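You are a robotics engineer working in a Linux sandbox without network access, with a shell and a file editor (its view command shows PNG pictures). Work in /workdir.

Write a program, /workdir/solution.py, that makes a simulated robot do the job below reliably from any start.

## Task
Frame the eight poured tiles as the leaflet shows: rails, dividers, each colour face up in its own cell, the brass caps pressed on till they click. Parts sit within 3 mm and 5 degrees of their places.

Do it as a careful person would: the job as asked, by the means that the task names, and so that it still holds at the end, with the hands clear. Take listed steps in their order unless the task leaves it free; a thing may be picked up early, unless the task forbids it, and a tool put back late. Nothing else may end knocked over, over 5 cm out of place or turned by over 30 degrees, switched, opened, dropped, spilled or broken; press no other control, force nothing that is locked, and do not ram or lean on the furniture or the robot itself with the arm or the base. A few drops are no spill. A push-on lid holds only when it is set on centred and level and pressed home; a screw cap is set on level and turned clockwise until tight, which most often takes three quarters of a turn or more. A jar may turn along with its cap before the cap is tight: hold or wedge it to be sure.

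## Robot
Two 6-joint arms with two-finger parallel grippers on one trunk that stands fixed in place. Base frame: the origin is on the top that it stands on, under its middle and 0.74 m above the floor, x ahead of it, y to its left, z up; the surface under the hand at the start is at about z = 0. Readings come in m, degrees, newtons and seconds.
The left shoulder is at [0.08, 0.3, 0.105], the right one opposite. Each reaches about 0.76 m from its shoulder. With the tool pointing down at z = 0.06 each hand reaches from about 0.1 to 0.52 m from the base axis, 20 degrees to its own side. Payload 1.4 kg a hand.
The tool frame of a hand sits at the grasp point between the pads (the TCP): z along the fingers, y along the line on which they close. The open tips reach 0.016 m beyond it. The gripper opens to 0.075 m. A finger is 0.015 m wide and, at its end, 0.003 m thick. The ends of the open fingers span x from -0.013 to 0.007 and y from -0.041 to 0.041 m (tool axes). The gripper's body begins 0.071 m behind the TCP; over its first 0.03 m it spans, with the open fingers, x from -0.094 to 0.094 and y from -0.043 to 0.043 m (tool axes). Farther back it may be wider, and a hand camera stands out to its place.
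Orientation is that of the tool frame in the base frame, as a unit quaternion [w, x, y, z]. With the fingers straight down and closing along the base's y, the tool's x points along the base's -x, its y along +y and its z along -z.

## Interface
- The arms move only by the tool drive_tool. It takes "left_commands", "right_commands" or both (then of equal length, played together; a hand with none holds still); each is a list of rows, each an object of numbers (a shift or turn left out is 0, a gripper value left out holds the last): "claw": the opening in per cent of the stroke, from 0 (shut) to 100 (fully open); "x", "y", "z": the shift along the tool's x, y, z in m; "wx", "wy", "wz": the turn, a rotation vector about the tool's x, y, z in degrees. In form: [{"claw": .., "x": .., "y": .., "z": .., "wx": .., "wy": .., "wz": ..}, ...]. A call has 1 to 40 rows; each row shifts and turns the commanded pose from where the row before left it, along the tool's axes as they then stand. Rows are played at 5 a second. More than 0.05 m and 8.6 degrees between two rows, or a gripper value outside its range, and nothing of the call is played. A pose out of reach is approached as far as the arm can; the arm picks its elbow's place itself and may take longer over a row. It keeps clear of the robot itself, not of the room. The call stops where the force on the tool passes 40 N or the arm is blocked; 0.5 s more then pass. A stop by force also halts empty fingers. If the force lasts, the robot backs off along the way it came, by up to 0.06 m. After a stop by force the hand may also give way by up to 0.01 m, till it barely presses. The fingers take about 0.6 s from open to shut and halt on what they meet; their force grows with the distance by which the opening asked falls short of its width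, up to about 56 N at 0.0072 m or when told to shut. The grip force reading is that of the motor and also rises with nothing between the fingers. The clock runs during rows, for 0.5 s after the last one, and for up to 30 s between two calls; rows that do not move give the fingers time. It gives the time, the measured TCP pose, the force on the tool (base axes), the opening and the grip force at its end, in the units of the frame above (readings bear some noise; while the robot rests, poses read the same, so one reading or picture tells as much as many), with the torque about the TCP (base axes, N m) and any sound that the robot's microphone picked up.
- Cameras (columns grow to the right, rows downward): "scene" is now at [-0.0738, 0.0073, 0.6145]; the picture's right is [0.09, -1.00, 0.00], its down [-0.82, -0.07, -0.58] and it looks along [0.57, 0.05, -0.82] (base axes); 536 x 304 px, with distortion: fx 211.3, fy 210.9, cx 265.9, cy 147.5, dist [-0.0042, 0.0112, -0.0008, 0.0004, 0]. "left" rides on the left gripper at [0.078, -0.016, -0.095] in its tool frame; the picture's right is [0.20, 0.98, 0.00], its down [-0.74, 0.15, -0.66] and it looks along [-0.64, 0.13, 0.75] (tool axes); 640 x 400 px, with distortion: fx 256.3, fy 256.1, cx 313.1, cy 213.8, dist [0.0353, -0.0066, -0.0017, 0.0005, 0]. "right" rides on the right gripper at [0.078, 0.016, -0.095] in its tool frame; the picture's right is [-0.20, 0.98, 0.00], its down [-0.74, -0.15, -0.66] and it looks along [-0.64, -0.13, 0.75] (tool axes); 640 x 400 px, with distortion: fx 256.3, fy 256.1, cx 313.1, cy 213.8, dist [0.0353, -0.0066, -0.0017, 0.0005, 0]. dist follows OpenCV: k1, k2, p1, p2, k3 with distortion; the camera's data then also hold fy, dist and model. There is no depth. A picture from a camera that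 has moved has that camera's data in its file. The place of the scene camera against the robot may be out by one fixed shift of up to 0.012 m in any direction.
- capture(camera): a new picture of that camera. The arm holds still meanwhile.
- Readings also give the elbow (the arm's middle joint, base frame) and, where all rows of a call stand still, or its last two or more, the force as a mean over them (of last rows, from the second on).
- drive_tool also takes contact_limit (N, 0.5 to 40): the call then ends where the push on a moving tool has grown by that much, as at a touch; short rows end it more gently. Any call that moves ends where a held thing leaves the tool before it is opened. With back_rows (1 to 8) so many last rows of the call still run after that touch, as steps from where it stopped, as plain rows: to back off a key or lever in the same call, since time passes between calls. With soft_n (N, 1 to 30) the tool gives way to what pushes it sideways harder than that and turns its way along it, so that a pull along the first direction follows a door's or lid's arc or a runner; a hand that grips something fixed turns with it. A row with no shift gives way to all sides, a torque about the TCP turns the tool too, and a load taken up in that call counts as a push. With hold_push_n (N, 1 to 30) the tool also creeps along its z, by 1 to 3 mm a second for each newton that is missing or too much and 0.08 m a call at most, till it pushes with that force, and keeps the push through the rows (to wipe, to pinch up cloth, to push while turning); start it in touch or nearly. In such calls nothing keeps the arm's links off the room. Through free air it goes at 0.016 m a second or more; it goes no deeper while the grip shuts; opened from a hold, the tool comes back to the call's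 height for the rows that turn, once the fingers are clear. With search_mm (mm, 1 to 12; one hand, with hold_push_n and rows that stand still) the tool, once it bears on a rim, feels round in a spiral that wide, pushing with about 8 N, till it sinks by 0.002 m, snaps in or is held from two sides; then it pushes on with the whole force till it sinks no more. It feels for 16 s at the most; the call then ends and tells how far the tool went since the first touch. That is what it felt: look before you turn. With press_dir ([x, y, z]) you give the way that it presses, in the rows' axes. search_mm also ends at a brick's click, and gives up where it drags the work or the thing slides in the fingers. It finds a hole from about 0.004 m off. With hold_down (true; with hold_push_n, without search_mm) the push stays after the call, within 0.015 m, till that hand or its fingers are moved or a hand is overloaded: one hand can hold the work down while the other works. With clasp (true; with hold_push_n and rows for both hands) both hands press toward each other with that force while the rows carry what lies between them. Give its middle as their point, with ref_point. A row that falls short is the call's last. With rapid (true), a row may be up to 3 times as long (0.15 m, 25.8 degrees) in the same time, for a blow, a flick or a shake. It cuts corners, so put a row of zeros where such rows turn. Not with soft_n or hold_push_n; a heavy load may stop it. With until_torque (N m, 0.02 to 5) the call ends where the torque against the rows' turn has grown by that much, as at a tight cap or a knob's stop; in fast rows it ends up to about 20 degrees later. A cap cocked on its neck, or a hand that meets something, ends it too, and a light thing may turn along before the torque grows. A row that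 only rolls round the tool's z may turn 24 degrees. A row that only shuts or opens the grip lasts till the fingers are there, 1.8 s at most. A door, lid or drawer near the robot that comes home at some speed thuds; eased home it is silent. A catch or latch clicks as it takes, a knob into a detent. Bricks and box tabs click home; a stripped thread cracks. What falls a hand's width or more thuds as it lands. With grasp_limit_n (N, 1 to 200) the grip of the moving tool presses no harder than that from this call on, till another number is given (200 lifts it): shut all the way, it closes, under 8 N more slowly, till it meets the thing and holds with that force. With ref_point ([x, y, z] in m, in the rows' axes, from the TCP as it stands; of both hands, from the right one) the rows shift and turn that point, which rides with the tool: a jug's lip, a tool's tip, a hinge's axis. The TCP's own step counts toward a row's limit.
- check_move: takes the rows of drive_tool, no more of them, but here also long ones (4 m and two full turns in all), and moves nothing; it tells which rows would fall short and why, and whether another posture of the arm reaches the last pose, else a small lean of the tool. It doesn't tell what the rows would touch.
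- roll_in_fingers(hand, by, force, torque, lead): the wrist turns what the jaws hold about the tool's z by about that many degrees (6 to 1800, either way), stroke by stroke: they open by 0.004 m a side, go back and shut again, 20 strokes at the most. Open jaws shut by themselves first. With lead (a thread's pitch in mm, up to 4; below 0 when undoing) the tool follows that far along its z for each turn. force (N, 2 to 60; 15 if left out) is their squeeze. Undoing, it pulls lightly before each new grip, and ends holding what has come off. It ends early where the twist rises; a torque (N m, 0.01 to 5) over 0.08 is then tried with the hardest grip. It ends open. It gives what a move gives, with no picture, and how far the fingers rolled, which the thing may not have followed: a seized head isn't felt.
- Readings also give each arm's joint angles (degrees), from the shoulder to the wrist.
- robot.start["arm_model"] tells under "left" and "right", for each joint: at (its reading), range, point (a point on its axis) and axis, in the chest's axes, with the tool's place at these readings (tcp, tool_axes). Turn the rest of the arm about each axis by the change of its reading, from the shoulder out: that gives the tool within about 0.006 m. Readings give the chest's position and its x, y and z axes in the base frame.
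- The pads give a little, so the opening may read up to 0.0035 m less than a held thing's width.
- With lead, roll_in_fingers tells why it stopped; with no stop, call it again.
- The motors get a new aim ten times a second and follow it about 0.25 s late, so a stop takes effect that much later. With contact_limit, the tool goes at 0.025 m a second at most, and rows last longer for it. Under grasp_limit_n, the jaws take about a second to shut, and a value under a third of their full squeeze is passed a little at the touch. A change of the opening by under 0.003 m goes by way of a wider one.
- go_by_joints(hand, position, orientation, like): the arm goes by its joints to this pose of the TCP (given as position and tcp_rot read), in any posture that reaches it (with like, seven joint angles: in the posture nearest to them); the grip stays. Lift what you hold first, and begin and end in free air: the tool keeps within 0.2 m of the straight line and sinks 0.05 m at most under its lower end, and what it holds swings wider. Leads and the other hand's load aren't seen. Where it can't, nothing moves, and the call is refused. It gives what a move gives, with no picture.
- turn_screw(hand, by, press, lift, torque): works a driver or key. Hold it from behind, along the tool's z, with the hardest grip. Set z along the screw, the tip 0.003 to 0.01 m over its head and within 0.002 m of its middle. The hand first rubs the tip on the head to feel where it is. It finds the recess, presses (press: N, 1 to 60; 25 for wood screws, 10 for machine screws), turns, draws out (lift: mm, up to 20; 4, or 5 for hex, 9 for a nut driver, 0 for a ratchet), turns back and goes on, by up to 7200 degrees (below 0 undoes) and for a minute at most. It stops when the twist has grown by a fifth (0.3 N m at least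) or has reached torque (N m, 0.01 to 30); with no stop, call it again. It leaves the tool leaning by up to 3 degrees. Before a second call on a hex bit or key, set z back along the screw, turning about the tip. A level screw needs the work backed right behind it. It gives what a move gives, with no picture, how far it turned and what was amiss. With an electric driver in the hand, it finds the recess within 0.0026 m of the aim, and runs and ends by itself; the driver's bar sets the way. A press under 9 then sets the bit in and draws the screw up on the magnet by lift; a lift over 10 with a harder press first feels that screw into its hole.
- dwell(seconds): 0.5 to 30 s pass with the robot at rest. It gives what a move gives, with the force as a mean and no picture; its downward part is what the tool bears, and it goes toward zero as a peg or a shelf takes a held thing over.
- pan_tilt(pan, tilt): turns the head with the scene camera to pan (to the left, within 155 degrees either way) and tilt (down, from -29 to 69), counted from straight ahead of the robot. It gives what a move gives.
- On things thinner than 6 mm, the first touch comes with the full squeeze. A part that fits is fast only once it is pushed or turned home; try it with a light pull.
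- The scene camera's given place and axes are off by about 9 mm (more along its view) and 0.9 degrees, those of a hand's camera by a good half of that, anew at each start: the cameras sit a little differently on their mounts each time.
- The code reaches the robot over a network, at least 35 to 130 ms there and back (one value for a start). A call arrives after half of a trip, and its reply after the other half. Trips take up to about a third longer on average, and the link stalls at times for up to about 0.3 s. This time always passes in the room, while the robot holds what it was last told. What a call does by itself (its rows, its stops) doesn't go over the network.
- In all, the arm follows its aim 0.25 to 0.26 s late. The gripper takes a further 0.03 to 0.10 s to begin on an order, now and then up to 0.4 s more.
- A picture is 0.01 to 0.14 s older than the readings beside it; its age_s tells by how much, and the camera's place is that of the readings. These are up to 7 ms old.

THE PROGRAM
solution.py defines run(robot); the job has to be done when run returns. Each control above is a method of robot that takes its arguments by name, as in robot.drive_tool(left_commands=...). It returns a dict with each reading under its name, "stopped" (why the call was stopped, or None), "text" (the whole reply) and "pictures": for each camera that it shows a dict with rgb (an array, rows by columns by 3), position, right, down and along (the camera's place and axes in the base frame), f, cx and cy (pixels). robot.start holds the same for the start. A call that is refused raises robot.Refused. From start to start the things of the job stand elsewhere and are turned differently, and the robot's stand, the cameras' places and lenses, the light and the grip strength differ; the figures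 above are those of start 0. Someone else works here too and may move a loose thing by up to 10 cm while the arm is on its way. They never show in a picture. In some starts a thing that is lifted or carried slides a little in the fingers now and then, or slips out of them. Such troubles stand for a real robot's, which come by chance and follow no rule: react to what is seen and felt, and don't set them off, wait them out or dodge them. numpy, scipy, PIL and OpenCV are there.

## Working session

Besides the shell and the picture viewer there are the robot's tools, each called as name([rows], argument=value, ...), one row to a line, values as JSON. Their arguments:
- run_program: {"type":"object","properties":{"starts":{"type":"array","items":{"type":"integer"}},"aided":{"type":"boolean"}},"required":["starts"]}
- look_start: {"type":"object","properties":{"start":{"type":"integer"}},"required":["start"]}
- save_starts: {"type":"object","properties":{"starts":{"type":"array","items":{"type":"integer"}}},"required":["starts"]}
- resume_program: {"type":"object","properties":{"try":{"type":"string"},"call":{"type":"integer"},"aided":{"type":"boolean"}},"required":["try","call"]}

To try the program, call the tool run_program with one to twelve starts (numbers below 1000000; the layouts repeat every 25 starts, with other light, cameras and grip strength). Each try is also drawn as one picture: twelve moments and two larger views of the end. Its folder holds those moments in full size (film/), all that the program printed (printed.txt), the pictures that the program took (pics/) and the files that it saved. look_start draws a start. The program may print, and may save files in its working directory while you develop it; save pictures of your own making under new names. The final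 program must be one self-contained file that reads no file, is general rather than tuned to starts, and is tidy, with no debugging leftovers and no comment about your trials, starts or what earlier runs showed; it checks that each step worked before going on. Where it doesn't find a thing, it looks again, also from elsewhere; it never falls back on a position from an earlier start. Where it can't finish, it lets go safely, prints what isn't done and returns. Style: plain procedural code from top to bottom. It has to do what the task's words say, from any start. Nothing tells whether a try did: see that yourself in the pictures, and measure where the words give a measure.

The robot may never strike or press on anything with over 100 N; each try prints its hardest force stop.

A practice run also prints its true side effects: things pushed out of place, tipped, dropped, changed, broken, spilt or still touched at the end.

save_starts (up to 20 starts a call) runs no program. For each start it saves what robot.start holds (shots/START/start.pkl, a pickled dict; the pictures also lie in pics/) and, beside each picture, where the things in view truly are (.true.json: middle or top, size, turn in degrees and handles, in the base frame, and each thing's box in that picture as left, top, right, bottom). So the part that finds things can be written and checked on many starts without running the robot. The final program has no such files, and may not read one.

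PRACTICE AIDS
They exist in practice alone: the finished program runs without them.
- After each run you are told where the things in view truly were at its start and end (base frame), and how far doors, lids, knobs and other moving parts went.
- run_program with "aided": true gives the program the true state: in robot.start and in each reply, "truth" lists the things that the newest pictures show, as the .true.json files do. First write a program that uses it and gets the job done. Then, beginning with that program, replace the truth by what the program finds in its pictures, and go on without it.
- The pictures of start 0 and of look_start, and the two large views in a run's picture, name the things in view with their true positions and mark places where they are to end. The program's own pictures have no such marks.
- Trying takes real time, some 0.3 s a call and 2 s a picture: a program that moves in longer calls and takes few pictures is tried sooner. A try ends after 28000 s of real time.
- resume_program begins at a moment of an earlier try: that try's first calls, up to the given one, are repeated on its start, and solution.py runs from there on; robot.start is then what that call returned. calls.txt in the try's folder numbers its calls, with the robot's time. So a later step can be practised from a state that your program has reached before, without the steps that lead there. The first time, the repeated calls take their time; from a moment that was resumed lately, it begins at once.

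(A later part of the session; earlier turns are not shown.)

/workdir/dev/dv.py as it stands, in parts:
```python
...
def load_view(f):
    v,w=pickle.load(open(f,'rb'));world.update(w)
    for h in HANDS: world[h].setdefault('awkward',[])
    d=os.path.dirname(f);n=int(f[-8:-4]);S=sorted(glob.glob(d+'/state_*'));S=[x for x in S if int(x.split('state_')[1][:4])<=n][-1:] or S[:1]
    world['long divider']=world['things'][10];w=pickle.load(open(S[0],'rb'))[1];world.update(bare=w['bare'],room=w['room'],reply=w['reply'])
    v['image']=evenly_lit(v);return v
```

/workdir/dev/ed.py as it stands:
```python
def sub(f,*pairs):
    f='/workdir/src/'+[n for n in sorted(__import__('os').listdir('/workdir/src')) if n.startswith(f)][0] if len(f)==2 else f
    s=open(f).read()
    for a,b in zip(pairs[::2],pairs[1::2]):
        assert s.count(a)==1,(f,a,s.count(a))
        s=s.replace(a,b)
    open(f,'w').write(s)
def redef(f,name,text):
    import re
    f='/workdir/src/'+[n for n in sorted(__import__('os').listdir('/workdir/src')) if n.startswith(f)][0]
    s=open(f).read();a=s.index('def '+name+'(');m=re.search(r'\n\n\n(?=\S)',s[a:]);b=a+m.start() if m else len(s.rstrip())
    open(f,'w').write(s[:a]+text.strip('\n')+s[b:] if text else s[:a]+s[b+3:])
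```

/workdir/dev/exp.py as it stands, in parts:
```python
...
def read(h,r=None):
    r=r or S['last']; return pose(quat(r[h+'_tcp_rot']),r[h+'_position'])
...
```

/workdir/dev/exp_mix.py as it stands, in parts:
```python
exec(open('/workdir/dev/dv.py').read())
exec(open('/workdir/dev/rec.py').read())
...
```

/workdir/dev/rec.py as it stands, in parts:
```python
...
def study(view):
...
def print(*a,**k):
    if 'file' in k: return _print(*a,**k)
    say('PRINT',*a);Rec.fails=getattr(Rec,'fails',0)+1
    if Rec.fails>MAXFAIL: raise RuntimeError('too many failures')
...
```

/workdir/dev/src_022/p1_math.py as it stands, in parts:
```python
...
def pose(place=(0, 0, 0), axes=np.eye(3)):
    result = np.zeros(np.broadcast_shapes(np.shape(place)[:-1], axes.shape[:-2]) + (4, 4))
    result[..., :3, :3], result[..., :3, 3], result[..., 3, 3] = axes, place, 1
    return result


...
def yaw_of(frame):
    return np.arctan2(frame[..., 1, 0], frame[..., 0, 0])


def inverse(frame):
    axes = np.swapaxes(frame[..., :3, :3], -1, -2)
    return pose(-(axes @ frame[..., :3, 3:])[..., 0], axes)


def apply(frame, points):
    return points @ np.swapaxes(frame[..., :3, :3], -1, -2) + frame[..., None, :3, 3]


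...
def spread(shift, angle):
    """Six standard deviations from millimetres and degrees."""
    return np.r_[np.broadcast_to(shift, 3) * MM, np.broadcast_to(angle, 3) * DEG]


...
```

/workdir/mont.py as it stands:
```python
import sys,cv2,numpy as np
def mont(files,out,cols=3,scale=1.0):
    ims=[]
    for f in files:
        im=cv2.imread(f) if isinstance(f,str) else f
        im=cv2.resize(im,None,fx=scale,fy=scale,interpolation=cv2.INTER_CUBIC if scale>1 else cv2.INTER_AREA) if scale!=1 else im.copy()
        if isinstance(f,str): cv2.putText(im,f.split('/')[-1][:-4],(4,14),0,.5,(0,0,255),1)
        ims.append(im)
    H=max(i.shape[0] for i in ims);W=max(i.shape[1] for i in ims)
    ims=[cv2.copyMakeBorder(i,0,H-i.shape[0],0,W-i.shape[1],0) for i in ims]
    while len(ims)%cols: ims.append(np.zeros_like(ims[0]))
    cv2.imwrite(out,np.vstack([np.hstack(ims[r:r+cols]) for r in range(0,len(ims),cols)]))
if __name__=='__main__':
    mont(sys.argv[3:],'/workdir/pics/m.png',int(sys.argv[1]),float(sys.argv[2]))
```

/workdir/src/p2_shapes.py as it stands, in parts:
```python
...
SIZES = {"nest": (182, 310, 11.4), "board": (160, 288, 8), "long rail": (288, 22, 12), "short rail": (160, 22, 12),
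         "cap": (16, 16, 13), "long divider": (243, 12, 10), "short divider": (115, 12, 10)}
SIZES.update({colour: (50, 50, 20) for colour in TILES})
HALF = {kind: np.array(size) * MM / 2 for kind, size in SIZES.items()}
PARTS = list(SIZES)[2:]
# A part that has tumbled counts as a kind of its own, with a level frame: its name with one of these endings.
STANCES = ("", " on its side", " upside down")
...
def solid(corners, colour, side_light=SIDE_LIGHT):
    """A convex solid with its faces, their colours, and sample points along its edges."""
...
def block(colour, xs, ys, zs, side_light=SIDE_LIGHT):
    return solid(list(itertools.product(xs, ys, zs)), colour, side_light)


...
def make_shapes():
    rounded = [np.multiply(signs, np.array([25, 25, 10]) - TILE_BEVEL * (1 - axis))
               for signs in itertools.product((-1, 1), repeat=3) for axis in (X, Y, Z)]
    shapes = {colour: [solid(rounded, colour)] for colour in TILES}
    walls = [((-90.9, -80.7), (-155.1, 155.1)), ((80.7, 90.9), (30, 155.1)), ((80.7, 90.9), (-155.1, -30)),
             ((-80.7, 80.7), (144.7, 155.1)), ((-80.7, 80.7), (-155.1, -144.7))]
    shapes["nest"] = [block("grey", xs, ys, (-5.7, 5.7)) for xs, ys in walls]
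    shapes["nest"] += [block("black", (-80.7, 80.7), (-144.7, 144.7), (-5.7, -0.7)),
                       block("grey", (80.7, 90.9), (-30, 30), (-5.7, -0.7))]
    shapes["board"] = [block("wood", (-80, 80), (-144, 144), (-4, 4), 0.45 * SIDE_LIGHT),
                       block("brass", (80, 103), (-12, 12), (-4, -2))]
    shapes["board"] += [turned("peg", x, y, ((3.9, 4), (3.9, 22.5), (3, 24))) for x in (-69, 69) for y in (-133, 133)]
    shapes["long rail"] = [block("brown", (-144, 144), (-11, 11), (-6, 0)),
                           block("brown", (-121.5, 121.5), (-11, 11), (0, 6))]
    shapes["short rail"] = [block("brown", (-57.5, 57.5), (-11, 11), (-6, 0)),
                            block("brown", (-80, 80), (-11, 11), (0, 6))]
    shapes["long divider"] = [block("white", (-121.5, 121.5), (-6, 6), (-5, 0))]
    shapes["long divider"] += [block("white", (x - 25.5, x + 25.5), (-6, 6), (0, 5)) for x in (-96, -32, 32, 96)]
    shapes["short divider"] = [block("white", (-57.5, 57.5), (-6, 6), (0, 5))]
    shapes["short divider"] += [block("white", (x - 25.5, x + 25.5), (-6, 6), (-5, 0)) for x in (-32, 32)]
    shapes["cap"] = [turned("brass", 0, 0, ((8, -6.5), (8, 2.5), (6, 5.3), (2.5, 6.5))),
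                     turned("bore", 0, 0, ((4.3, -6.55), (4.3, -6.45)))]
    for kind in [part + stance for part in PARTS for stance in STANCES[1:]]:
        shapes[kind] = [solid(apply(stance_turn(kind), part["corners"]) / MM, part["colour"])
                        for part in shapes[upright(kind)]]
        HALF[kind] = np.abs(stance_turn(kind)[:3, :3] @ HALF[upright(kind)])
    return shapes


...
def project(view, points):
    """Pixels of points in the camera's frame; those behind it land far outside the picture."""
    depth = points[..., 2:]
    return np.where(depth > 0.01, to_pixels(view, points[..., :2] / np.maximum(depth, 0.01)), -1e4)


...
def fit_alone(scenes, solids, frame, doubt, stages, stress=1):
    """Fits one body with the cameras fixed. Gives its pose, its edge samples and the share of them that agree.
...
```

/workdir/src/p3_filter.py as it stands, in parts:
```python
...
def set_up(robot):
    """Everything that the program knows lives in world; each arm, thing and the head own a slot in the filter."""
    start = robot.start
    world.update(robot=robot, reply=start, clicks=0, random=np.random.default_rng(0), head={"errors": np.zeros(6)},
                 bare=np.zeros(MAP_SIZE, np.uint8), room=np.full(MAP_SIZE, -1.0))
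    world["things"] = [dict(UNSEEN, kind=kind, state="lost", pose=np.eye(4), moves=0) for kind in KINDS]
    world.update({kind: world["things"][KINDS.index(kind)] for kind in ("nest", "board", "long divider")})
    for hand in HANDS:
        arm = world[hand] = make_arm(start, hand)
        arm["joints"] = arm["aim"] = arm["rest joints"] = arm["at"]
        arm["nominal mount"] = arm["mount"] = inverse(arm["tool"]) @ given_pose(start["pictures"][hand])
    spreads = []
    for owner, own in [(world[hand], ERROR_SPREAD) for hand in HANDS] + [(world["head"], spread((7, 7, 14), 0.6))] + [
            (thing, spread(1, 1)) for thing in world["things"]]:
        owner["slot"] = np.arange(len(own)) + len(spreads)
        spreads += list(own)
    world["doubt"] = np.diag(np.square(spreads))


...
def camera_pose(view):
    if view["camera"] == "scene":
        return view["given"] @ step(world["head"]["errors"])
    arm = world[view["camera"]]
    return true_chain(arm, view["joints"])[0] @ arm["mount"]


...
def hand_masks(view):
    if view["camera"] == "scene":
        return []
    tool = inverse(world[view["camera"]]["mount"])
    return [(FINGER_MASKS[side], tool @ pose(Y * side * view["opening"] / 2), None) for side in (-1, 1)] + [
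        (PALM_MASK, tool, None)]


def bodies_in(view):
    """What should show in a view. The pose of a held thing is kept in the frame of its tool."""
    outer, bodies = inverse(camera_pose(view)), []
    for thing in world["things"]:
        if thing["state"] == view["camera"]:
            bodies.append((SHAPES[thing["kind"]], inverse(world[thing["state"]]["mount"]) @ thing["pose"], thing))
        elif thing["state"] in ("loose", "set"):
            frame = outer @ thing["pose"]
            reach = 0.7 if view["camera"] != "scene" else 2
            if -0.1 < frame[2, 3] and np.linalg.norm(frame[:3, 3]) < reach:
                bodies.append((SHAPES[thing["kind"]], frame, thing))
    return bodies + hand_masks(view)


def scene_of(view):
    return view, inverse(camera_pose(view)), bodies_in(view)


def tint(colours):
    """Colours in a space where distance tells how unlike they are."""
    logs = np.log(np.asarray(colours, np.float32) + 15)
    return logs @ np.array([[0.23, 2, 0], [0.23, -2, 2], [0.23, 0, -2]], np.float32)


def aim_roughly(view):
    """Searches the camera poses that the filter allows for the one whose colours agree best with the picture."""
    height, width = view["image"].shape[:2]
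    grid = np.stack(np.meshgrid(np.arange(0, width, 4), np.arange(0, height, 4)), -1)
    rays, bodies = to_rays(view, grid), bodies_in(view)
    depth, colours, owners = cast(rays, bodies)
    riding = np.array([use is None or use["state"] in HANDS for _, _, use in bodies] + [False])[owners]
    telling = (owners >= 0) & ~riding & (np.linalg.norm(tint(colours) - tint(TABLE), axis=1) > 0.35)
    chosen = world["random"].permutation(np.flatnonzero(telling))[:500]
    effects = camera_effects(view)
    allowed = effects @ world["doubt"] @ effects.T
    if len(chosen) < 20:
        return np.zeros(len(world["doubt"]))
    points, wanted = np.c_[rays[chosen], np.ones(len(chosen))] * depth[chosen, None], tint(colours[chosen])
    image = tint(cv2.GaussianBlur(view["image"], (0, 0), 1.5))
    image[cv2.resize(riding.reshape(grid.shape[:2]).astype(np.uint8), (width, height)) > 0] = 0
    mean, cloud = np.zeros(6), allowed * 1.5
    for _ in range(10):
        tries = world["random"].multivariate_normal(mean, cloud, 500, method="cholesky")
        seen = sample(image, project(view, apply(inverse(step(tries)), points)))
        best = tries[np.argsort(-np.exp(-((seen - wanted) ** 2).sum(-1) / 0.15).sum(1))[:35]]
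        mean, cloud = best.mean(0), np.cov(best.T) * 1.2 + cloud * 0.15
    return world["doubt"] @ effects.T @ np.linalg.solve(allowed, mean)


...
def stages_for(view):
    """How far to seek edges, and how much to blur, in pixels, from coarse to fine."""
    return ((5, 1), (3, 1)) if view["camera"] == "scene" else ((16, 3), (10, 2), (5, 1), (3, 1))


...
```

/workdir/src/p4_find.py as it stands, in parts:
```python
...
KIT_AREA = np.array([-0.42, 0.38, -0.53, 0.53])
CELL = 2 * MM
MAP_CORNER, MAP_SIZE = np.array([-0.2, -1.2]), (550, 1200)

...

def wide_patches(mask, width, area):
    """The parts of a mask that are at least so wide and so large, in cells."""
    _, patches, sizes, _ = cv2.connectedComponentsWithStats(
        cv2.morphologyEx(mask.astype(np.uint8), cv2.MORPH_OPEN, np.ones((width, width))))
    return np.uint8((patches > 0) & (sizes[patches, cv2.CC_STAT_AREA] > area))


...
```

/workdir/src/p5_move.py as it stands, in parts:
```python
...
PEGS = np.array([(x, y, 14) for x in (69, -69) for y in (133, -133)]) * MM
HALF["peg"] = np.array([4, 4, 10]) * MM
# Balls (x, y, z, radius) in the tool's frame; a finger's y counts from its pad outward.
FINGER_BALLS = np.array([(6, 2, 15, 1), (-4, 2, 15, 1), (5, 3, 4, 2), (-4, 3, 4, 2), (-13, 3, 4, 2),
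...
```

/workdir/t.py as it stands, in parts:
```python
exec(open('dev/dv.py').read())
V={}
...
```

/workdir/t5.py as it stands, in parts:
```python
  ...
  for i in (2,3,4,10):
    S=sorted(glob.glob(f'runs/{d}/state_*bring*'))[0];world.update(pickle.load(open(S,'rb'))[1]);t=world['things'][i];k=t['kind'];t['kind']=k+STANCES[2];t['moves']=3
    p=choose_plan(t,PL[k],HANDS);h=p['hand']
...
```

View /workdir/pics/m.png

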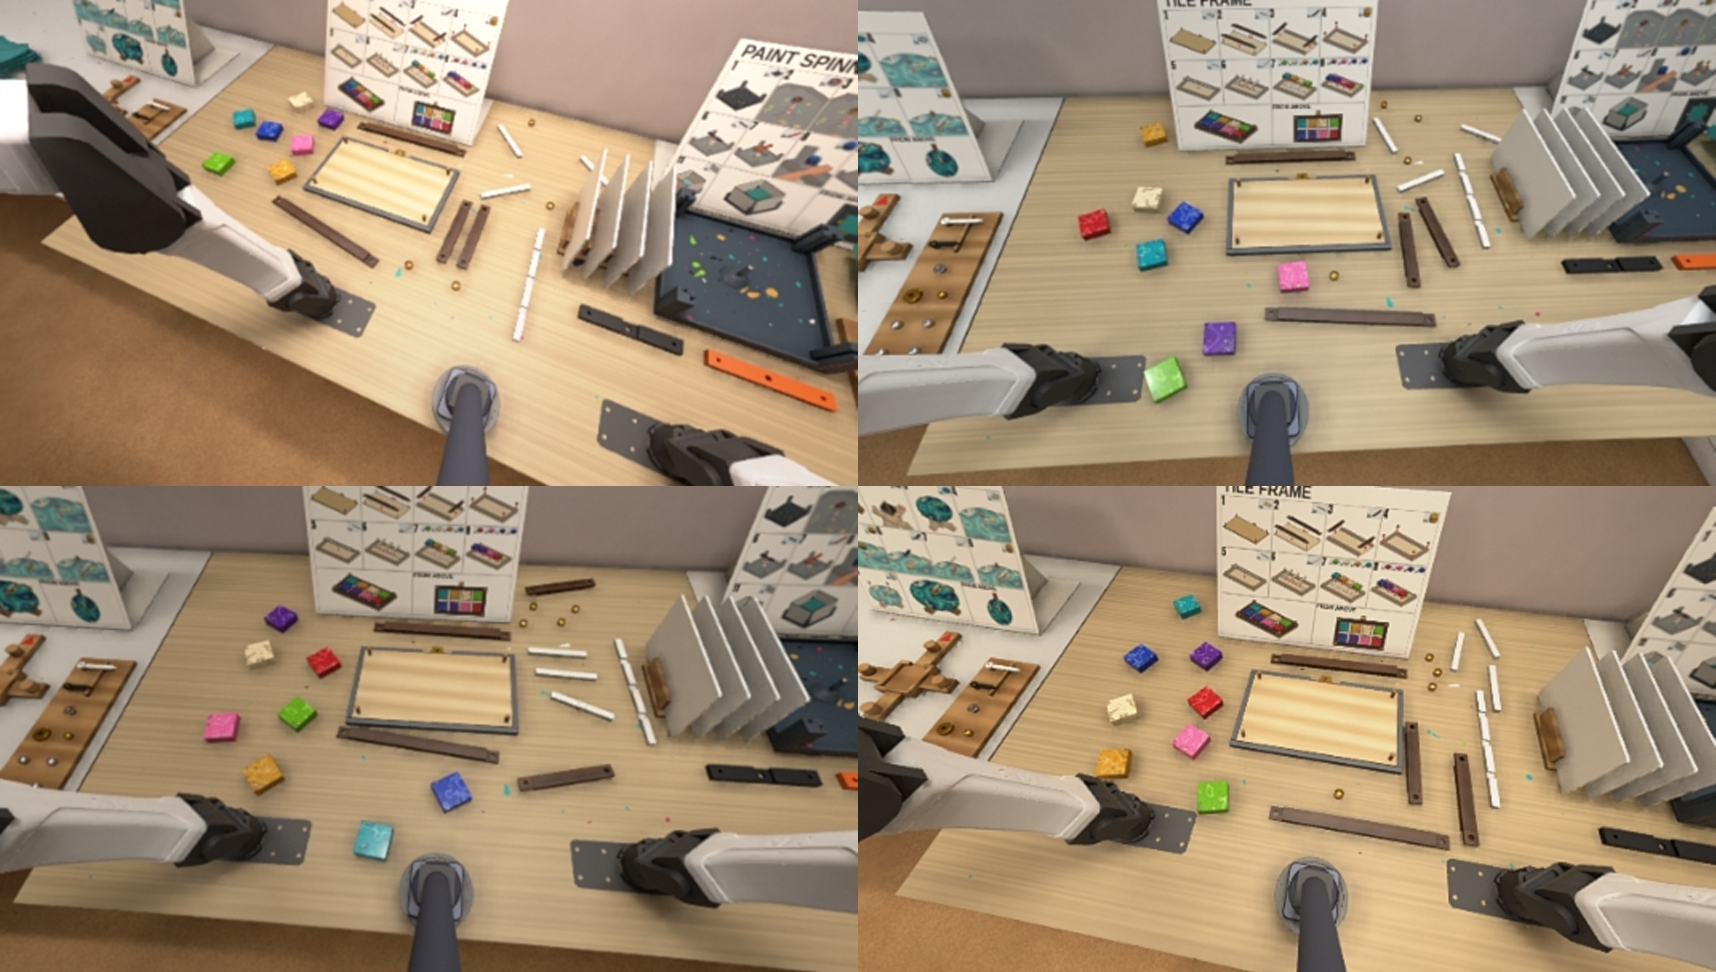

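```bash
cd /workdir; export OPENBLAS_NUM_THREADS=1; cat > leaf_fit.py <<'E'
exec(open('dev/dv.py').read())
from scipy.optimize import least_squares
V=[]
for r in sorted(glob.glob('runs/026_start*'))+sorted(glob.glob('runs/025_start*')):
    fs=sorted(glob.glob(f'{r}/view_*.pkl'))
    v=load_view(fs[1]);w=pickle.load(open(sorted(glob.glob(r+'/state_*bring*') or glob.glob(r+'/state_*'))[0],'rb'))[1];world.update(w)
    B=bodies_in(v);N=inverse(camera_pose(v))@world['nest']['pose']@pose(-Z*.0057)
    V.append((v,N,[(s,f,False) for s,f,u in B]))
def shape(p):
    x0,y0,y1,lean=p
    return [solid([(x0+lean*z+d,y,z) for d in (0,3) for y in (y0,y1) for z in (3,330)],'white',np.array([.95,.95,.95]))]
def edges(p):
    x0,y0,y1,lean=p
    return [np.linspace((x0,y0,3),(x0,y1,3),40)*MM]+[np.linspace((x0,y,3),(x0+lean*300,y,300),40)*MM for y in (y0,y1)]
p=np.array([180,-149,255,.5])
ims=[]
for v,N,B in V[:6]:
    im=cv2.resize(v['rgb'][...,::-1],None,fx=3,fy=3,interpolation=cv2.INTER_CUBIC)
    U=np.vstack([project(v,apply(N,e)) for e in edges(p)])
    for u in U: cv2.circle(im,tuple(np.round((u+.5)*3-.5).astype(int)),1,(0,0,255),-1)
    c=int(U[:40,0].mean()*3);ims.append(im[:330,max(c-300,0):max(c-300,0)+600])
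cv2.imwrite('pics/m.png',np.vstack([np.hstack(ims[:3]),np.hstack(ims[3:6])]))
for v,N,B in V:
    f,n,s=fit_alone([(v,N,B)],shape(p),np.eye(4),np.diag(spread((10,10,.1),(.1,4,1))**2),((8,1),(5,1),(3,1),(3,1)))
    print(gap(np.eye(4),f)/spread(1,1),apply(f,np.array([[.18,.05,.003]]))[0]*1000,n,round(s,2))
E
python3 leaf_fit.py
```

```text
[-1.29  6.98  0.    0.   -3.21 -0.  ] [178.26  56.97  13.08] 100 0.7
[-1.65 13.64  0.    0.   -2.63  0.19] [177.86  64.23  11.24] 95 0.58
[-2.13  3.06  0.   -0.   -3.45  0.14] [177.25  53.48  13.81] 92 0.76
[-0.61  6.81  0.   -0.01 -3.53  0.82] [178.13  59.38  14.05] 90 0.74
[-0.75 14.48 -0.   -0.    4.47  0.85] [178.18  67.15 -11.02] 76 0.46
[-3.07 -9.8   0.   -0.   -2.64  0.42] [176.23  41.5   11.27] 106 0.58
[-2.98  2.43  0.   -0.   -3.68  0.2 ] [176.28  53.07  14.53] 91 0.64
[-3.04 -4.26  0.    0.01 -2.41 -0.09] [176.75  45.47  10.57] 135 0.67
[-0.24  2.19  0.   -0.   -2.57  0.09] [179.37  52.47  11.08] 93 0.69
[-1.97  4.11  0.   -0.   -3.2   0.36] [177.27  55.23  13.04] 96 0.6
[-0.13 -2.89  0.    0.01 -2.81 -0.31] [179.78  46.12  11.85] 116 0.72
[-1.99  2.13  0.   -0.   -3.35  0.26] [177.29  52.96  13.51] 96 0.62
[-8.37  9.39 -0.   -0.    4.71  0.46] [170.86  60.83 -11.77] 97 0.53
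[ -4.43 -11.2    0.    -0.    -2.86   0.26] [174.97  39.61  11.98] 102 0.44
[-0.66 -2.74  0.    0.01 -3.1  -0.29] [179.17  46.34  12.76] 124 0.65
[-1.75  2.35  0.   -0.   -3.57  0.22] [177.52  53.04  14.2 ] 95 0.68
[11.12 -8.48  0.    0.01  2.52 -0.86] [191.81  38.8   -4.93] 97 0.56
[-3.07  2.02  0.   -0.   -3.64  0.21] [176.19  52.69  14.41] 93 0.73
```

View /workdir/pics/m.png

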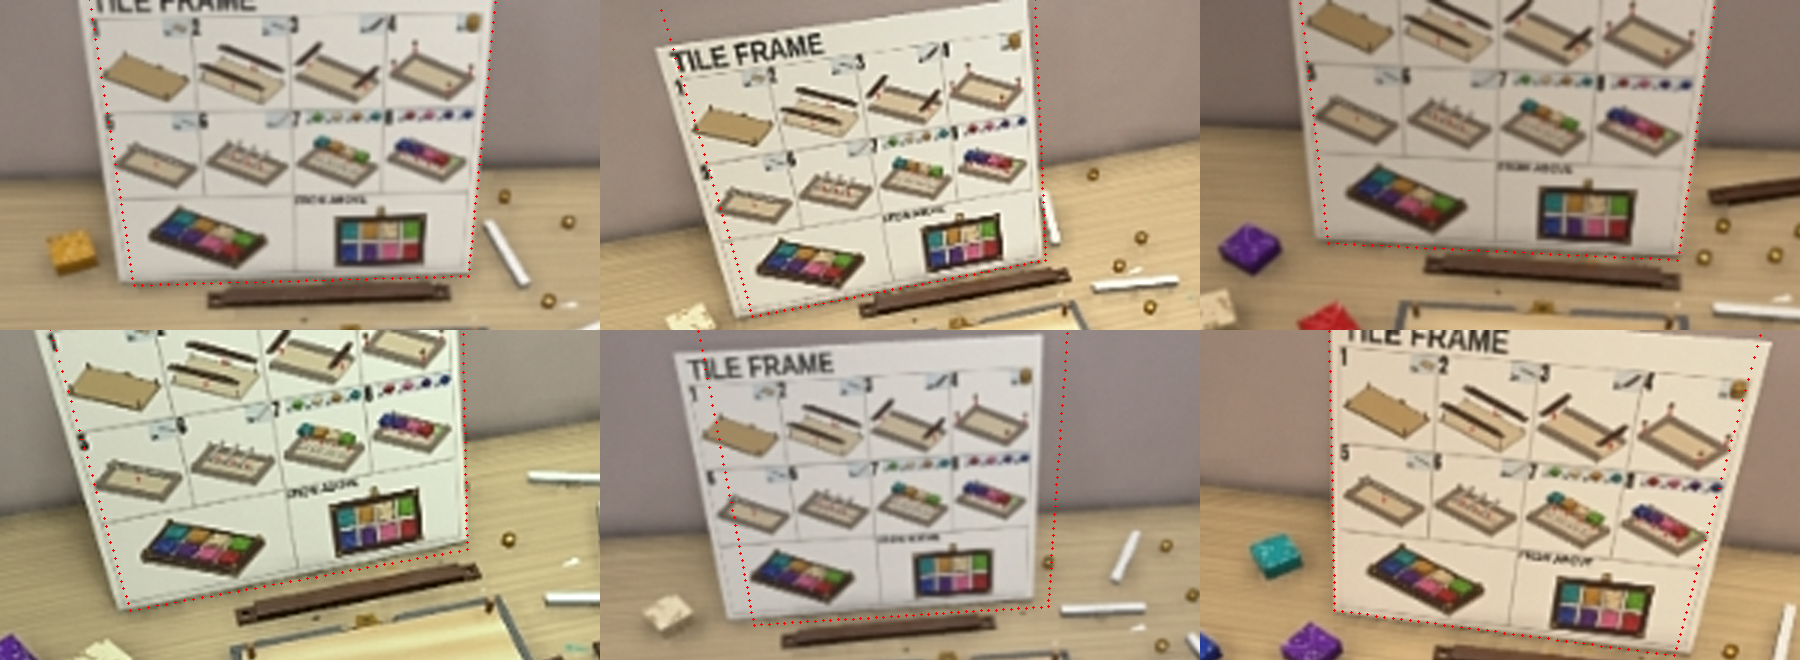

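```bash
cd /workdir; export OPENBLAS_NUM_THREADS=1; cat >> leaf_fit.py <<'E'
print()
def shape2(w,lean,h=300):
    return [solid([(lean*z+d,y,z) for d in (0,3) for y in (-w/2,w/2) for z in (3,h)],'white',np.array([.85,.85,.85]))]
for w,lean,h in [(420,.5,300),(424,.5,300),(420,.45,300),(420,.55,300),(416,.5,300),(420,.5,280),(420,.5,260)]:
    R=[]
    for v,N,B in V:
        S=shape2(w,lean,h)
        F=[fit_alone([(v,N,B)],S,pose((.18,.06+dy,0)),np.diag(spread((10,10,.1),(.1,.1,1))**2),((5,1),(3,1),(3,1))) for dy in (-.024,-.012,0,.012,.024)]
        f,n,s=max(F,key=lambda f:f[2]);R.append((f[0,3]*1000,f[1,3]*1000,s))
    R=np.array(R);print(w,lean,h,R[:,2].mean().round(3),R[:,2].min().round(2),R[:,0].mean().round(1),R[:,0].std().round(1),R[:,1].round())
E
python3 leaf_fit.py | tail -7
```

```text
420 0.5 300 0.745 0.53 184.5 3.2 [60. 65. 60. 59. 76. 44. 60. 58. 61. 60. 60. 60. 75. 44. 59. 60. 28. 59.]
424 0.5 300 0.652 0.52 183.2 3.0 [61. 64. 61. 58. 74. 44. 60. 59. 60. 60. 61. 60. 73. 44. 61. 60. 28. 60.]
420 0.45 300 0.666 0.55 184.2 3.0 [61. 65. 60. 58. 74. 44. 59. 55. 60. 59. 58. 60. 74. 45. 59. 60. 29. 60.]
420 0.55 300 0.738 0.54 185.1 4.2 [61. 65. 60. 60. 81. 44. 59. 58. 61. 60. 61. 60. 74. 44. 62. 61. 28. 60.]
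416 0.5 300 0.676 0.48 185.1 4.0 [62. 65. 59. 60. 79. 44. 56. 56. 60. 60. 56. 60. 75. 43. 56. 60. 27. 59.]
420 0.5 280 0.688 0.49 180.6 9.0 [60. 66. 60. 59. 75. 44. 59. 53. 60. 59. 58. 60. 74. 44. 59. 60. 32. 60.]
420 0.5 260 0.587 0.23 187.3 7.1 [60. 64. 60. 59. 75. 46. 60. 57. 60. 60. 58. 60. 74. 44. 60. 60. 27. 60.]
```

```bash
cd /workdir; export OPENBLAS_NUM_THREADS=1; rm -rf dev/src_026; cp -r src dev/src_026; python3 - <<'E'
exec(open('/workdir/dev/ed.py').read())
sub('p2','''    for kind in [part + stance for part in PARTS for stance in STANCES[1:]]:''',
'''    shapes["leaflet"] = [solid([(x + 0.52 * z, y, z) for x in (0, 3) for y in (-210, 210) for z in (3, 280)], "white", 0.85)]
    shapes["rack"] = [block("peg", (-60, 60), (-78, 78), (-69, -61))]
    for y in (-60, -20, 20, 60):
        shapes["rack"] += [block("white", (-105, 105), (y - 2, y + 2), (-61, 69), 0.62),
                           block("peg", (-50, 50), (y - 10, y + 10), (-61, -31))]
    for kind in [part + stance for part in PARTS for stance in STANCES[1:]]:''')
sub('p3','''                 bare=np.zeros(MAP_SIZE, np.uint8), room=np.full(MAP_SIZE, -1.0))''','''                 bare=np.zeros(MAP_SIZE, np.uint8), room=np.full(MAP_SIZE, -1.0), fixtures=[])''')
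sub('p3','''    return bodies + hand_masks(view)''','''    fixtures = [(SHAPES[fixture["kind"]], outer @ fixture["pose"], False) for fixture in world["fixtures"]]
    return bodies + fixtures + hand_masks(view)''')
sub('p3','''    riding = np.array([use is None or use["state"] in HANDS for _, _, use in bodies] + [False])[owners]''','''    riding = np.array([not use or use["state"] in HANDS for _, _, use in bodies] + [False])[owners]''')
E
grep -n "thing is not\|body\[2\]\|\[2\]\." src/*.py | head; cat dev/ed.py
```

```text
src/p3_filter.py:72:            loosen(thing["slot"], spread((0.2, 0.2, 0), (0, 0, 0.1)) * (thing is not board))
src/p3_filter.py:212:        bodies[number][2].update({"samples": own.sum(), "agreement": agreeing[own].mean(), "worse half": min(halves),
src/p3_filter.py:263:    shape, others = SHAPES[thing["kind"]], [body for body in bodies_in(view) if body[2] is not thing]
src/p4_find.py:146:    return [thing for thing in world["things"] if thing["state"] in ("loose", "set") and thing is not but]
def sub(f,*pairs):
    f='/workdir/src/'+[n for n in sorted(__import__('os').listdir('/workdir/src')) if n.startswith(f)][0] if len(f)==2 else f
    s=open(f).read()
    for a,b in zip(pairs[::2],pairs[1::2]):
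        assert s.count(a)==1,(f,a,s.count(a))
        s=s.replace(a,b)
    open(f,'w').write(s)
def redef(f,name,text):
    import re
    f='/workdir/src/'+[n for n in sorted(__import__('os').listdir('/workdir/src')) if n.startswith(f)][0]
    s=open(f).read();a=s.index('def '+name+'(');m=re.search(r'\n\n\n(?=\S)',s[a:]);b=a+m.start() if m else len(s.rstrip())
    open(f,'w').write(s[:a]+text.strip('\n')+s[b:] if text else s[:a]+s[b+3:])
```

```bash
cd /workdir; export OPENBLAS_NUM_THREADS=1; python3 - <<'E'
exec(open('/workdir/dev/ed.py').read())
sub('p3','''    riding = np.array([not use or use["state"] in HANDS for _, _, use in bodies] + [False])[owners]
    telling = (owners >= 0) & ~riding & (np.linalg.norm(tint(colours) - tint(TABLE), axis=1) > 0.35)''',
'''    riding = np.array([use is None or use and use["state"] in HANDS for _, _, use in bodies] + [False])[owners]
    telling = np.array([bool(use) for _, _, use in bodies] + [False])[owners] & ~riding
    telling &= np.linalg.norm(tint(colours) - tint(TABLE), axis=1) > 0.35''')
sub('p2','''         "cap": (16, 16, 13), "long divider": (243, 12, 10), "short divider": (115, 12, 10)}''','''         "cap": (16, 16, 13), "long divider": (243, 12, 10), "short divider": (115, 12, 10)}''',
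'''PARTS = list(SIZES)[2:]''','''PARTS = list(SIZES)[2:]
HALF.update(peg=np.array([4, 4, 10]) * MM, rack=np.array([107, 80, 69]) * MM)''')
sub('p5','''HALF["peg"] = np.array([4, 4, 10]) * MM
''','')
sub('p4','''def wide_patches(''','''def find_fixtures(view):
    """Seeks the card rack and the leaflet beside the nest. One whose edges don't fit is left to the map."""
    world["fixtures"], scene = [], None
    for kind, place in FIXTURES.items():
        fits = [fit_alone([scene_of(view)], SHAPES[kind], world["nest"]["pose"] @ pose(place + Y * shift),
                          np.diag(spread((10, 10, 0.1), (0.1, 0.1, 1)) ** 2), stages_for(view) * 2)
                for shift in np.arange(-48, 49, 12) * MM]
        frame, samples, share = max(fits, key=lambda fit: fit[2])
        if samples > 20 and share > 0.5:
            world["fixtures"].append({"kind": kind, "pose": frame, "share": share})


def wide_patches(''','''CELL = 2 * MM
''','''# Around where the card rack and the leaflet's foot are sought, seen from the nest.
FIXTURES = {"rack": np.array([28, -484, 63.3]) * MM, "leaflet": np.array([184, 60, -5.7]) * MM}
CELL = 2 * MM
''')
sub('dev/dv.py' if 0 else '/workdir/dev/dv.py','''    for h in HANDS: world[h].setdefault('awkward',[])
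    d=os''','''    world.setdefault('fixtures',[])
    if 'fixtures' not in w: world['fixtures']=[]
    for h in HANDS: world[h].setdefault('awkward',[])
    d=os''')
E
cat > fix_test.py <<'E'
exec(open('dev/dv.py').read())
ims=[]
for r in sorted(glob.glob('runs/02[3-6]_start*')):
    fs=sorted(glob.glob(f'{r}/view_*.pkl'))
    if len(fs)<3: continue
    v=load_view(fs[1]);study(v);t0=time.time();find_fixtures(v);N=inverse(world['nest']['pose'])
    s=' '.join(f"{f['kind']} {(N@f['pose'])[:2,3]*1000} {yaw_of(N@f['pose'])/DEG:.1f} {f['share']:.2f}" for f in world['fixtures'])
    w=pickle.load(open(sorted(glob.glob(r+'/state_*bring*') or glob.glob(r+'/state_*'))[0],'rb'))[1];world.update(w)
    find_fixtures(v);N=inverse(world['nest']['pose'])
    s+=' | '+' '.join(f"{f['kind']} {(N@f['pose'])[:2,3]*1000} {yaw_of(N@f['pose'])/DEG:.1f} {f['share']:.2f}" for f in world['fixtures'])
    print(r[5:],f'{time.time()-t0:.1f}',s.replace('  ',' '))
E
python3 fix_test.py
```

```text
023_start111 3.0 rack [ 27.91 -482.03] 0.2 0.72 | rack [ 27.55 -482.62] 0.2 0.72
023_start112 3.4 rack [ 29.41 -483.53] -0.2 0.83 leaflet [188.95 60.86] -0.0 0.82 | rack [ 28.2 -482.22] 0.1 0.83 leaflet [187.13 60.24] -0.0 0.83
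023_start113 3.5 rack [ 26.68 -477.46] 0.4 0.77 leaflet [161.7 58.2] -0.1 0.55 | rack [ 27.2 -479.55] 0.2 0.75 leaflet [161.96 57.45] 0.2 0.57
023_start114 3.9 rack [ 27.84 -483.53] 0.1 0.76 leaflet [172.53 82.51] 0.6 0.63 | rack [ 27.81 -483.54] 0.2 0.78 leaflet [194.57 81.97] 0.1 0.69
023_start117 4.3 rack [ 27.43 -482.1 ] 0.3 0.82 leaflet [188.05 60.7 ] -0.2 0.87 | rack [ 27.57 -482.26] 0.3 0.82 leaflet [186.88 60.11] -0.0 0.88
023_start120 3.8 rack [ 27.98 -484.81] -0.0 0.80 leaflet [188.25 59.9 ] 0.1 0.82 | rack [ 28.17 -483.22] 0.1 0.81 leaflet [187.8  60.18] 0.1 0.81
024_start122 3.5 rack [ 27.38 -485.03] 0.1 0.77 leaflet [186.34 59.52] -0.1 0.75 | rack [ 27.05 -483.67] 0.3 0.77 leaflet [186.  60.15] -0.3 0.76
024_start124 3.2 rack [ 26.  -481.55] 0.3 0.82 leaflet [160.03 61.88] 0.0 0.68 | rack [ 26.4 -482.65] 0.2 0.82 leaflet [158.73 62.8 ] -0.1 0.68
025_start115 4.2 rack [ 27.91 -482.35] 0.3 0.83 leaflet [182.31 74.96] 0.4 0.67 | rack [ 27.86 -482.32] 0.2 0.84 leaflet [183.37 73.6 ] 0.7 0.66
025_start116 3.1 rack [ 28.27 -483.05] 0.4 0.76 leaflet [183.58 45.6 ] 0.2 0.65 | rack [ 27.4 -482.27] 0.4 0.76 leaflet [182.74 45.1 ] 0.3 0.70
025_start143 3.1 rack [ 25.44 -482.35] 0.2 0.77 leaflet [187.74 58.22] 0.3 0.65 | rack [ 25.75 -481.71] 0.1 0.78 leaflet [189.24 61.18] -0.3 0.65
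025_start147 3.6 rack [ 27.42 -482.42] -0.2 0.78 leaflet [189.41 60.32] -0.1 0.82 | rack [ 26.23 -482.33] 0.0 0.79 leaflet [188.18 59.76] 0.0 0.82
025_start148 4.0 rack [ 29.13 -484.69] -0.2 0.81 leaflet [186.38 26.29] -0.5 0.62 | rack [ 28.17 -483.45] -0.0 0.81 leaflet [185.89 26.8 ] -0.4 0.62
025_start149 3.8 rack [ 26.39 -482. ] 0.2 0.83 leaflet [188.21 59.87] -0.1 0.83 | rack [ 26.98 -481.89] 0.3 0.83 leaflet [187.14 59.48] 0.1 0.84
026_start126 4.5 rack [ 28.39 -482.91] 0.3 0.78 leaflet [187.62 60.46] -0.1 0.85 | rack [ 28.69 -483.21] 0.3 0.80 leaflet [186.94 61.17] -0.4 0.86
026_start136 3.8 rack [ 28.48 -484.07] 0.2 0.77 leaflet [183.73 64.88] 0.0 0.54 | rack [ 27.81 -483.18] 0.2 0.77 leaflet [184.28 64.83] -0.0 0.54
026_start137 4.0 rack [ 28.34 -483.78] -0.1 0.82 leaflet [188.95 59.83] -0.0 0.86 | rack [ 28.07 -483.16] 0.1 0.83 leaflet [187.17 60.29] -0.1 0.86
026_start138 3.8 rack [ 28.25 -486.08] -0.4 0.74 leaflet [187.96 57.75] 0.6 0.70 | rack [ 27.64 -484.16] -0.0 0.75 leaflet [187.56 58.41] 0.7 0.70
026_start139 3.3 rack [ 29.95 -486.41] -0.3 0.82 leaflet [192.85 80.37] 0.4 0.84 | rack [ 29.09 -484.7 ] -0.2 0.82 leaflet [192.79 81.38] 0.1 0.81
026_start141 3.7 rack [ 27.09 -484.68] -0.1 0.78 leaflet [184.19 44. ] 0.9 0.80 | rack [ 27.55 -483.04] 0.2 0.82 leaflet [183.02 44.14] 0.8 0.82
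026_start142 4.0 rack [ 28.88 -484.78] 0.0 0.78 leaflet [187.35 59.43] 0.1 0.68 | rack [ 28.23 -483.63] 0.2 0.80 leaflet [186.86 59.49] 0.1 0.69
026_start144 3.4 rack [ 25.04 -482.65] -0.0 0.75 leaflet [184.44 57.2 ] 0.3 0.67 | rack [ 25.65 -482.2 ] 0.0 0.75 leaflet [184.6  59.35] -0.1 0.72
026_start145 3.9 rack [ 28.48 -482.74] 0.3 0.83 | rack [ 27.98 -482.66] 0.2 0.83
026_start146 4.0 rack [ 31.64 -488.25] -0.1 0.74 leaflet [185.7  59.02] -0.0 0.77 | rack [ 30.31 -485.47] 0.1 0.81 leaflet [185.92 59.62] -0.0 0.77
026_start168 3.9 rack [ 25.21 -484.16] -0.0 0.78 leaflet [189.66 60.26] -0.1 0.84 | rack [ 24.7 -481.66] 0.0 0.78 leaflet [189.07 61.1 ] -0.3 0.83
026_start172 4.1 rack [ 26.85 -486.12] 0.2 0.79 leaflet [186.2  59.74] -0.1 0.75 | rack [ 26.67 -484.17] 0.2 0.82 leaflet [186.44 60.11] -0.2 0.74
```

```bash
cd /workdir; export OPENBLAS_NUM_THREADS=1; python3 - <<'E'
exec(open('/workdir/dev/ed.py').read())
redef('p4','find_fixtures','''def find_fixtures(view):
    """Seeks the card rack and the leaflet beside the nest. One whose edges don't fit is left to the map."""
    doubt, scenes = np.diag(spread((15, 15, 0.1), (0.1, 0.1, 1)) ** 2), [scene_of(view)]
    for kind, place in FIXTURES.items():
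        fits = [fit_alone(scenes, SHAPES[kind], world["nest"]["pose"] @ pose(place + np.array([x, y, 0]) * MM), doubt,
                          stages_for(view) * 2) for x in range(-40, 41, 20) for y in range(-60, 61, 15)]
        frame, samples, share = max(fits, key=lambda fit: fit[2])
        if samples > 20 and share > 0.5:
            world["fixtures"].append({"kind": kind, "pose": frame, "share": share})
''')
E
cat > fix_test.py <<'E'
exec(open('dev/dv.py').read())
ims=[]
for r in sorted(glob.glob('runs/02[3-6]_start*')):
    if len(sys.argv)>1 and r[-3:] not in sys.argv[1:]: continue
    fs=sorted(glob.glob(f'{r}/view_*.pkl'))
    if len(fs)<3: continue
    v=load_view(fs[1]);study(v);t0=time.time();find_fixtures(v);N=inverse(world['nest']['pose'])
    s=' '.join(f"{f['kind']} {(N@f['pose'])[:2,3]*1000} {yaw_of(N@f['pose'])/DEG:.1f} {f['share']:.2f}" for f in world['fixtures'])
    print(r[5:],f'{time.time()-t0:.1f}',s.replace('  ',' '))
    im=cv2.resize(v['rgb'][...,::-1],None,fx=2,fy=2,interpolation=cv2.INTER_CUBIC)
    for f in world['fixtures']:
        for p in SHAPES[f['kind']]:
            for u in project(v,apply(inverse(camera_pose(v))@f['pose'],p['edges'][::5,:3])): cv2.circle(im,tuple(np.round((u+.5)*2-.5).astype(int)),0,(0,0,255),-1)
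    ims.append(im[:300,150:1000])
if len(ims)>=8: cv2.imwrite('pics/m.png',np.vstack([np.hstack(ims[i:i+2]) for i in range(0,8,2)]))
E
python3 fix_test.py 111 113 114 124 148 136 145 115
```

```text
023_start111 9.0 rack [ 27.15 -482.2 ] 0.2 0.72 leaflet [153.35 62.28] -0.3 0.54
023_start113 8.6 rack [ 27.59 -477.36] 0.4 0.77 leaflet [159.89 57.8 ] -0.1 0.58
023_start114 8.5 rack [ 27.25 -483.51] 0.1 0.76 leaflet [202.12 83.21] -0.0 0.69
024_start124 9.6 rack [ 27.45 -481.8 ] 0.3 0.82 leaflet [160.46 62.22] -0.1 0.68
025_start115 9.6 rack [ 27.1 -482.32] 0.4 0.84 leaflet [183.95 74.68] 0.4 0.68
025_start148 9.4 rack [ 26.74 -484.63] -0.1 0.83 leaflet [186.65 26.62] -0.6 0.63
026_start136 9.8 rack [ 26.76 -484.06] 0.2 0.78 leaflet [185.22 64.89] 0.0 0.56
026_start145 9.6 rack [ 27.  -482.67] 0.3 0.84 leaflet [153.86 49.74] -0.2 0.55
```

View /workdir/pics/m.png

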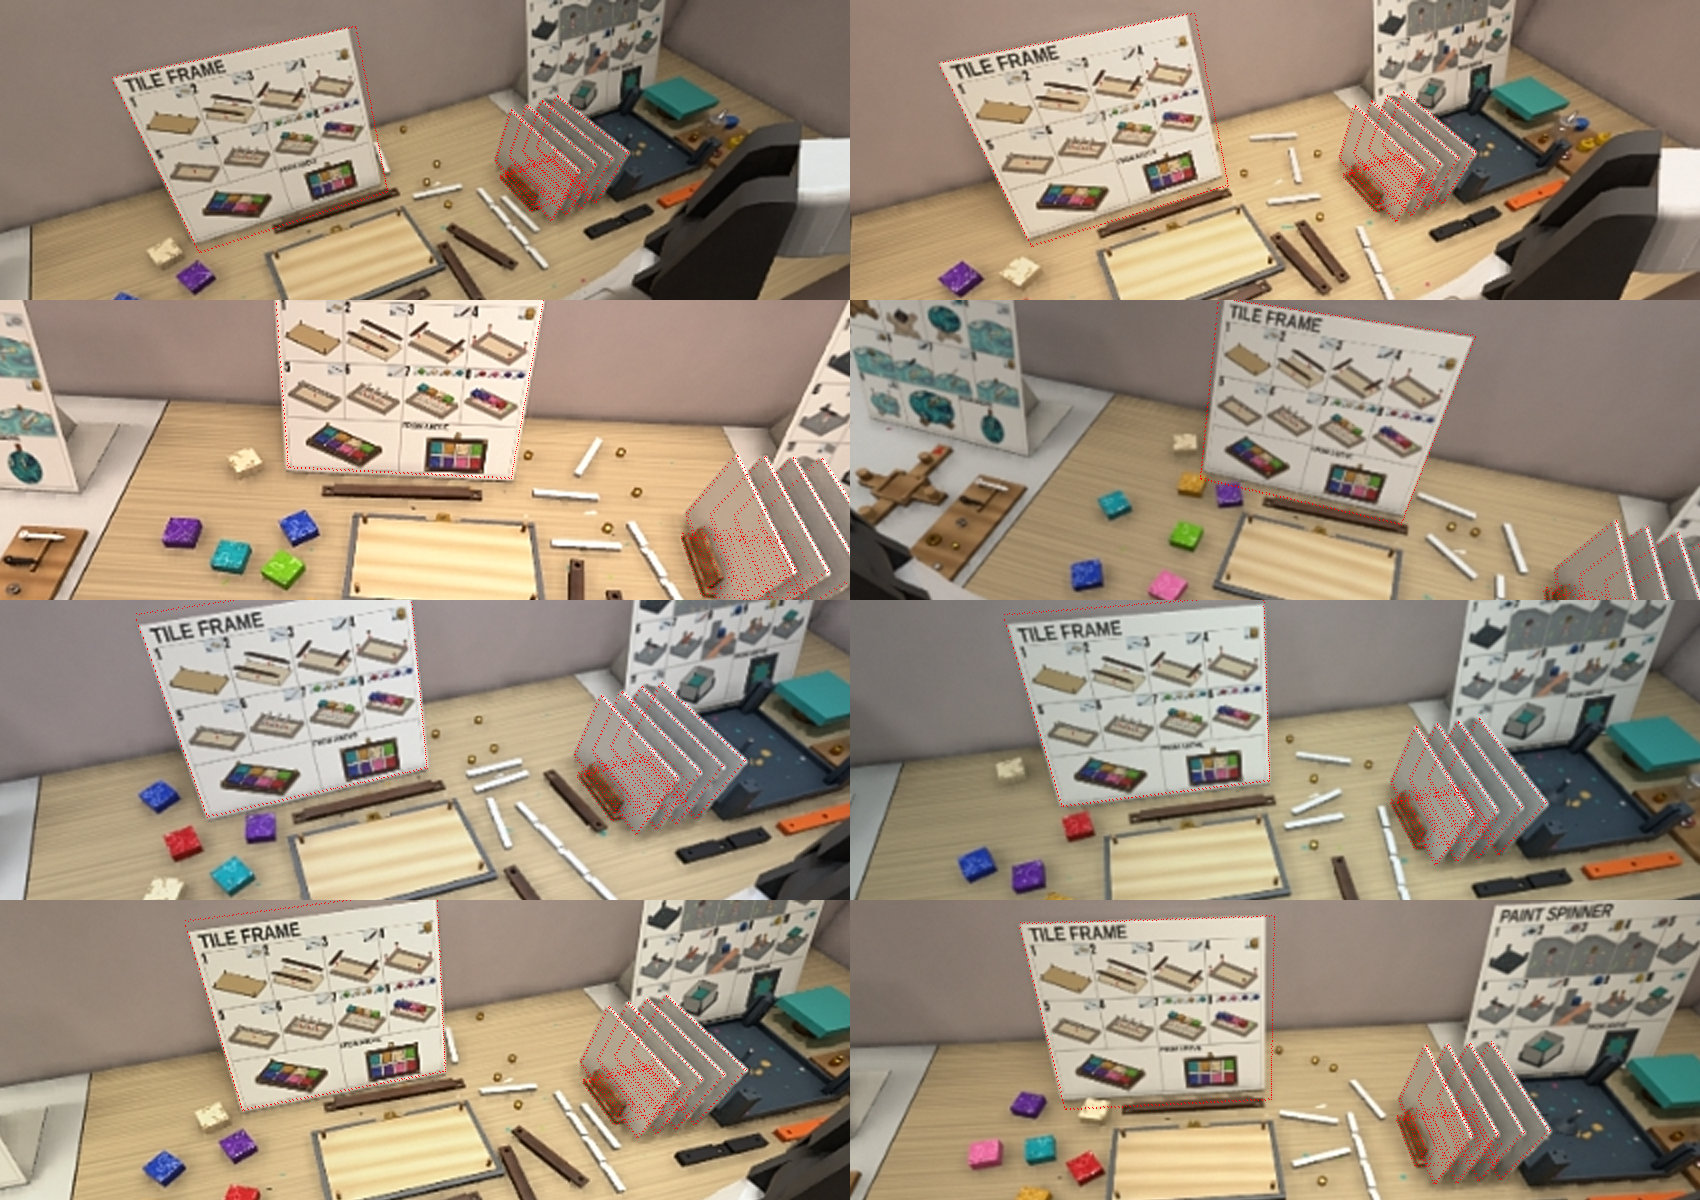

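```bash
cd /workdir; export OPENBLAS_NUM_THREADS=1; cat > leaf_fit.py <<'E'
exec(open('dev/dv.py').read())
V=[]
for r,y in zip('111 113 114 124 115 148 136 145 141 139 116 138'.split(),(60,60,82,60,75,27,62,60,44,80,45,60)):
    r=glob.glob('runs/02[3-6]_start'+r)[0]
    fs=sorted(glob.glob(f'{r}/view_*.pkl'))
    v=load_view(fs[1]);study(v)
    B=bodies_in(v);N=inverse(camera_pose(v))@world['nest']['pose']@pose(-Z*.0057)
    V.append((v,N,[(s,f,False) for s,f,u in B],y))
def shape2(w,lean,h=300):
    return [solid([(lean*z+d,y,z) for d in (0,3) for y in (-w/2,w/2) for z in (3,h)],'white',.85)]
for lean in (.45,.5,.55,.6):
  for h in (265,280,290,300,310):
    R=[]
    for v,N,B,y in V:
        S=shape2(420,lean,h)
        F=[fit_alone([(v,N,B)],S,pose((x,y*MM,0)),np.diag(spread((5,10,.1),(.1,.1,1))**2),((5,1),(3,1),(3,1))) for x in (.186,.2)]
        f,n,s=max(F,key=lambda f:f[2]);R.append((f[0,3]*1000,f[1,3]*1000,s))
    R=np.array(R);print(lean,h,R[:,2].mean().round(3),R[:,2].min().round(2),R[:,0].round().astype(int),R[:,1].round().astype(int))
E
python3 leaf_fit.py
```

```text
0.45 265 0.473 0.32 [206 187 200 188 202 207 205 208 187 205 184 187] [64 62 83 61 76 24 65 59 45 82 45 58]
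0.45 280 0.571 0.39 [180 184 200 180 183 182 183 180 184 198 185 187] [66 62 83 61 74 27 66 60 44 80 45 58]
0.45 290 0.55 0.33 [187 197 200 188 184 186 184 198 184 199 185 187] [65 62 82 61 74 27 65 60 44 80 45 58]
0.45 300 0.602 0.35 [187 194 199 187 183 186 184 186 184 199 185 187] [65 61 82 61 74 27 65 60 44 80 45 58]
0.45 310 0.626 0.34 [186 197 200 188 183 186 184 186 184 199 185 187] [65 61 83 61 74 27 65 60 44 80 45 58]
0.5 265 0.577 0.51 [197 203 200 199 188 198 196 199 189 205 185 187] [65 62 82 60 76 25 65 60 44 81 45 58]
0.5 280 0.594 0.31 [186 197 200 168 184 186 184 198 184 199 185 187] [65 62 82 62 75 27 65 60 44 81 45 58]
0.5 290 0.658 0.4 [188 188 200 188 184 186 184 186 184 199 185 187] [65 62 82 61 74 27 65 60 44 81 45 58]
0.5 300 0.681 0.36 [186 187 200 188 184 186 185 186 185 199 184 187] [65 62 82 61 74 27 65 60 44 81 45 58]
0.5 310 0.685 0.37 [187 188 200 188 184 187 184 186 185 199 185 187] [65 62 82 61 74 27 65 60 44 81 45 58]
0.55 265 0.688 0.53 [188 191 185 189 185 187 186 187 184 198 184 187] [66 61 83 61 73 27 65 61 45 80 45 58]
0.55 280 0.603 0.35 [186 188 185 189 185 187 185 187 185 200 184 187] [65 62 83 61 74 27 65 60 44 81 45 58]
0.55 290 0.664 0.39 [186 188 185 189 184 187 185 187 185 200 184 187] [65 62 83 61 75 27 65 60 44 81 45 58]
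0.55 300 0.674 0.37 [186 188 185 189 184 187 185 187 185 199 184 187] [65 62 83 61 75 27 65 61 44 81 45 58]
0.55 310 0.687 0.38 [186 188 185 189 184 187 185 187 185 200 184 187] [65 62 83 61 75 27 65 60 44 81 45 58]
0.6 265 0.685 0.56 [179 182 193 178 183 177 175 176 186 185 184 189] [68 63 83 62 75 27 66 60 43 80 45 57]
0.6 280 0.652 0.43 [187 190 193 190 185 188 185 188 186 194 184 189] [66 61 83 60 75 28 65 61 43 81 45 57]
0.6 290 0.661 0.43 [186 189 193 189 185 188 185 188 186 194 184 189] [66 62 83 60 74 28 65 61 43 81 45 57]
0.6 300 0.677 0.45 [186 190 193 189 185 188 185 188 186 194 184 189] [66 61 83 60 74 28 65 61 43 81 45 57]
0.6 310 0.688 0.48 [186 190 200 189 185 188 185 188 185 194 184 189] [66 62 81 60 75 28 65 61 43 81 45 58]
```

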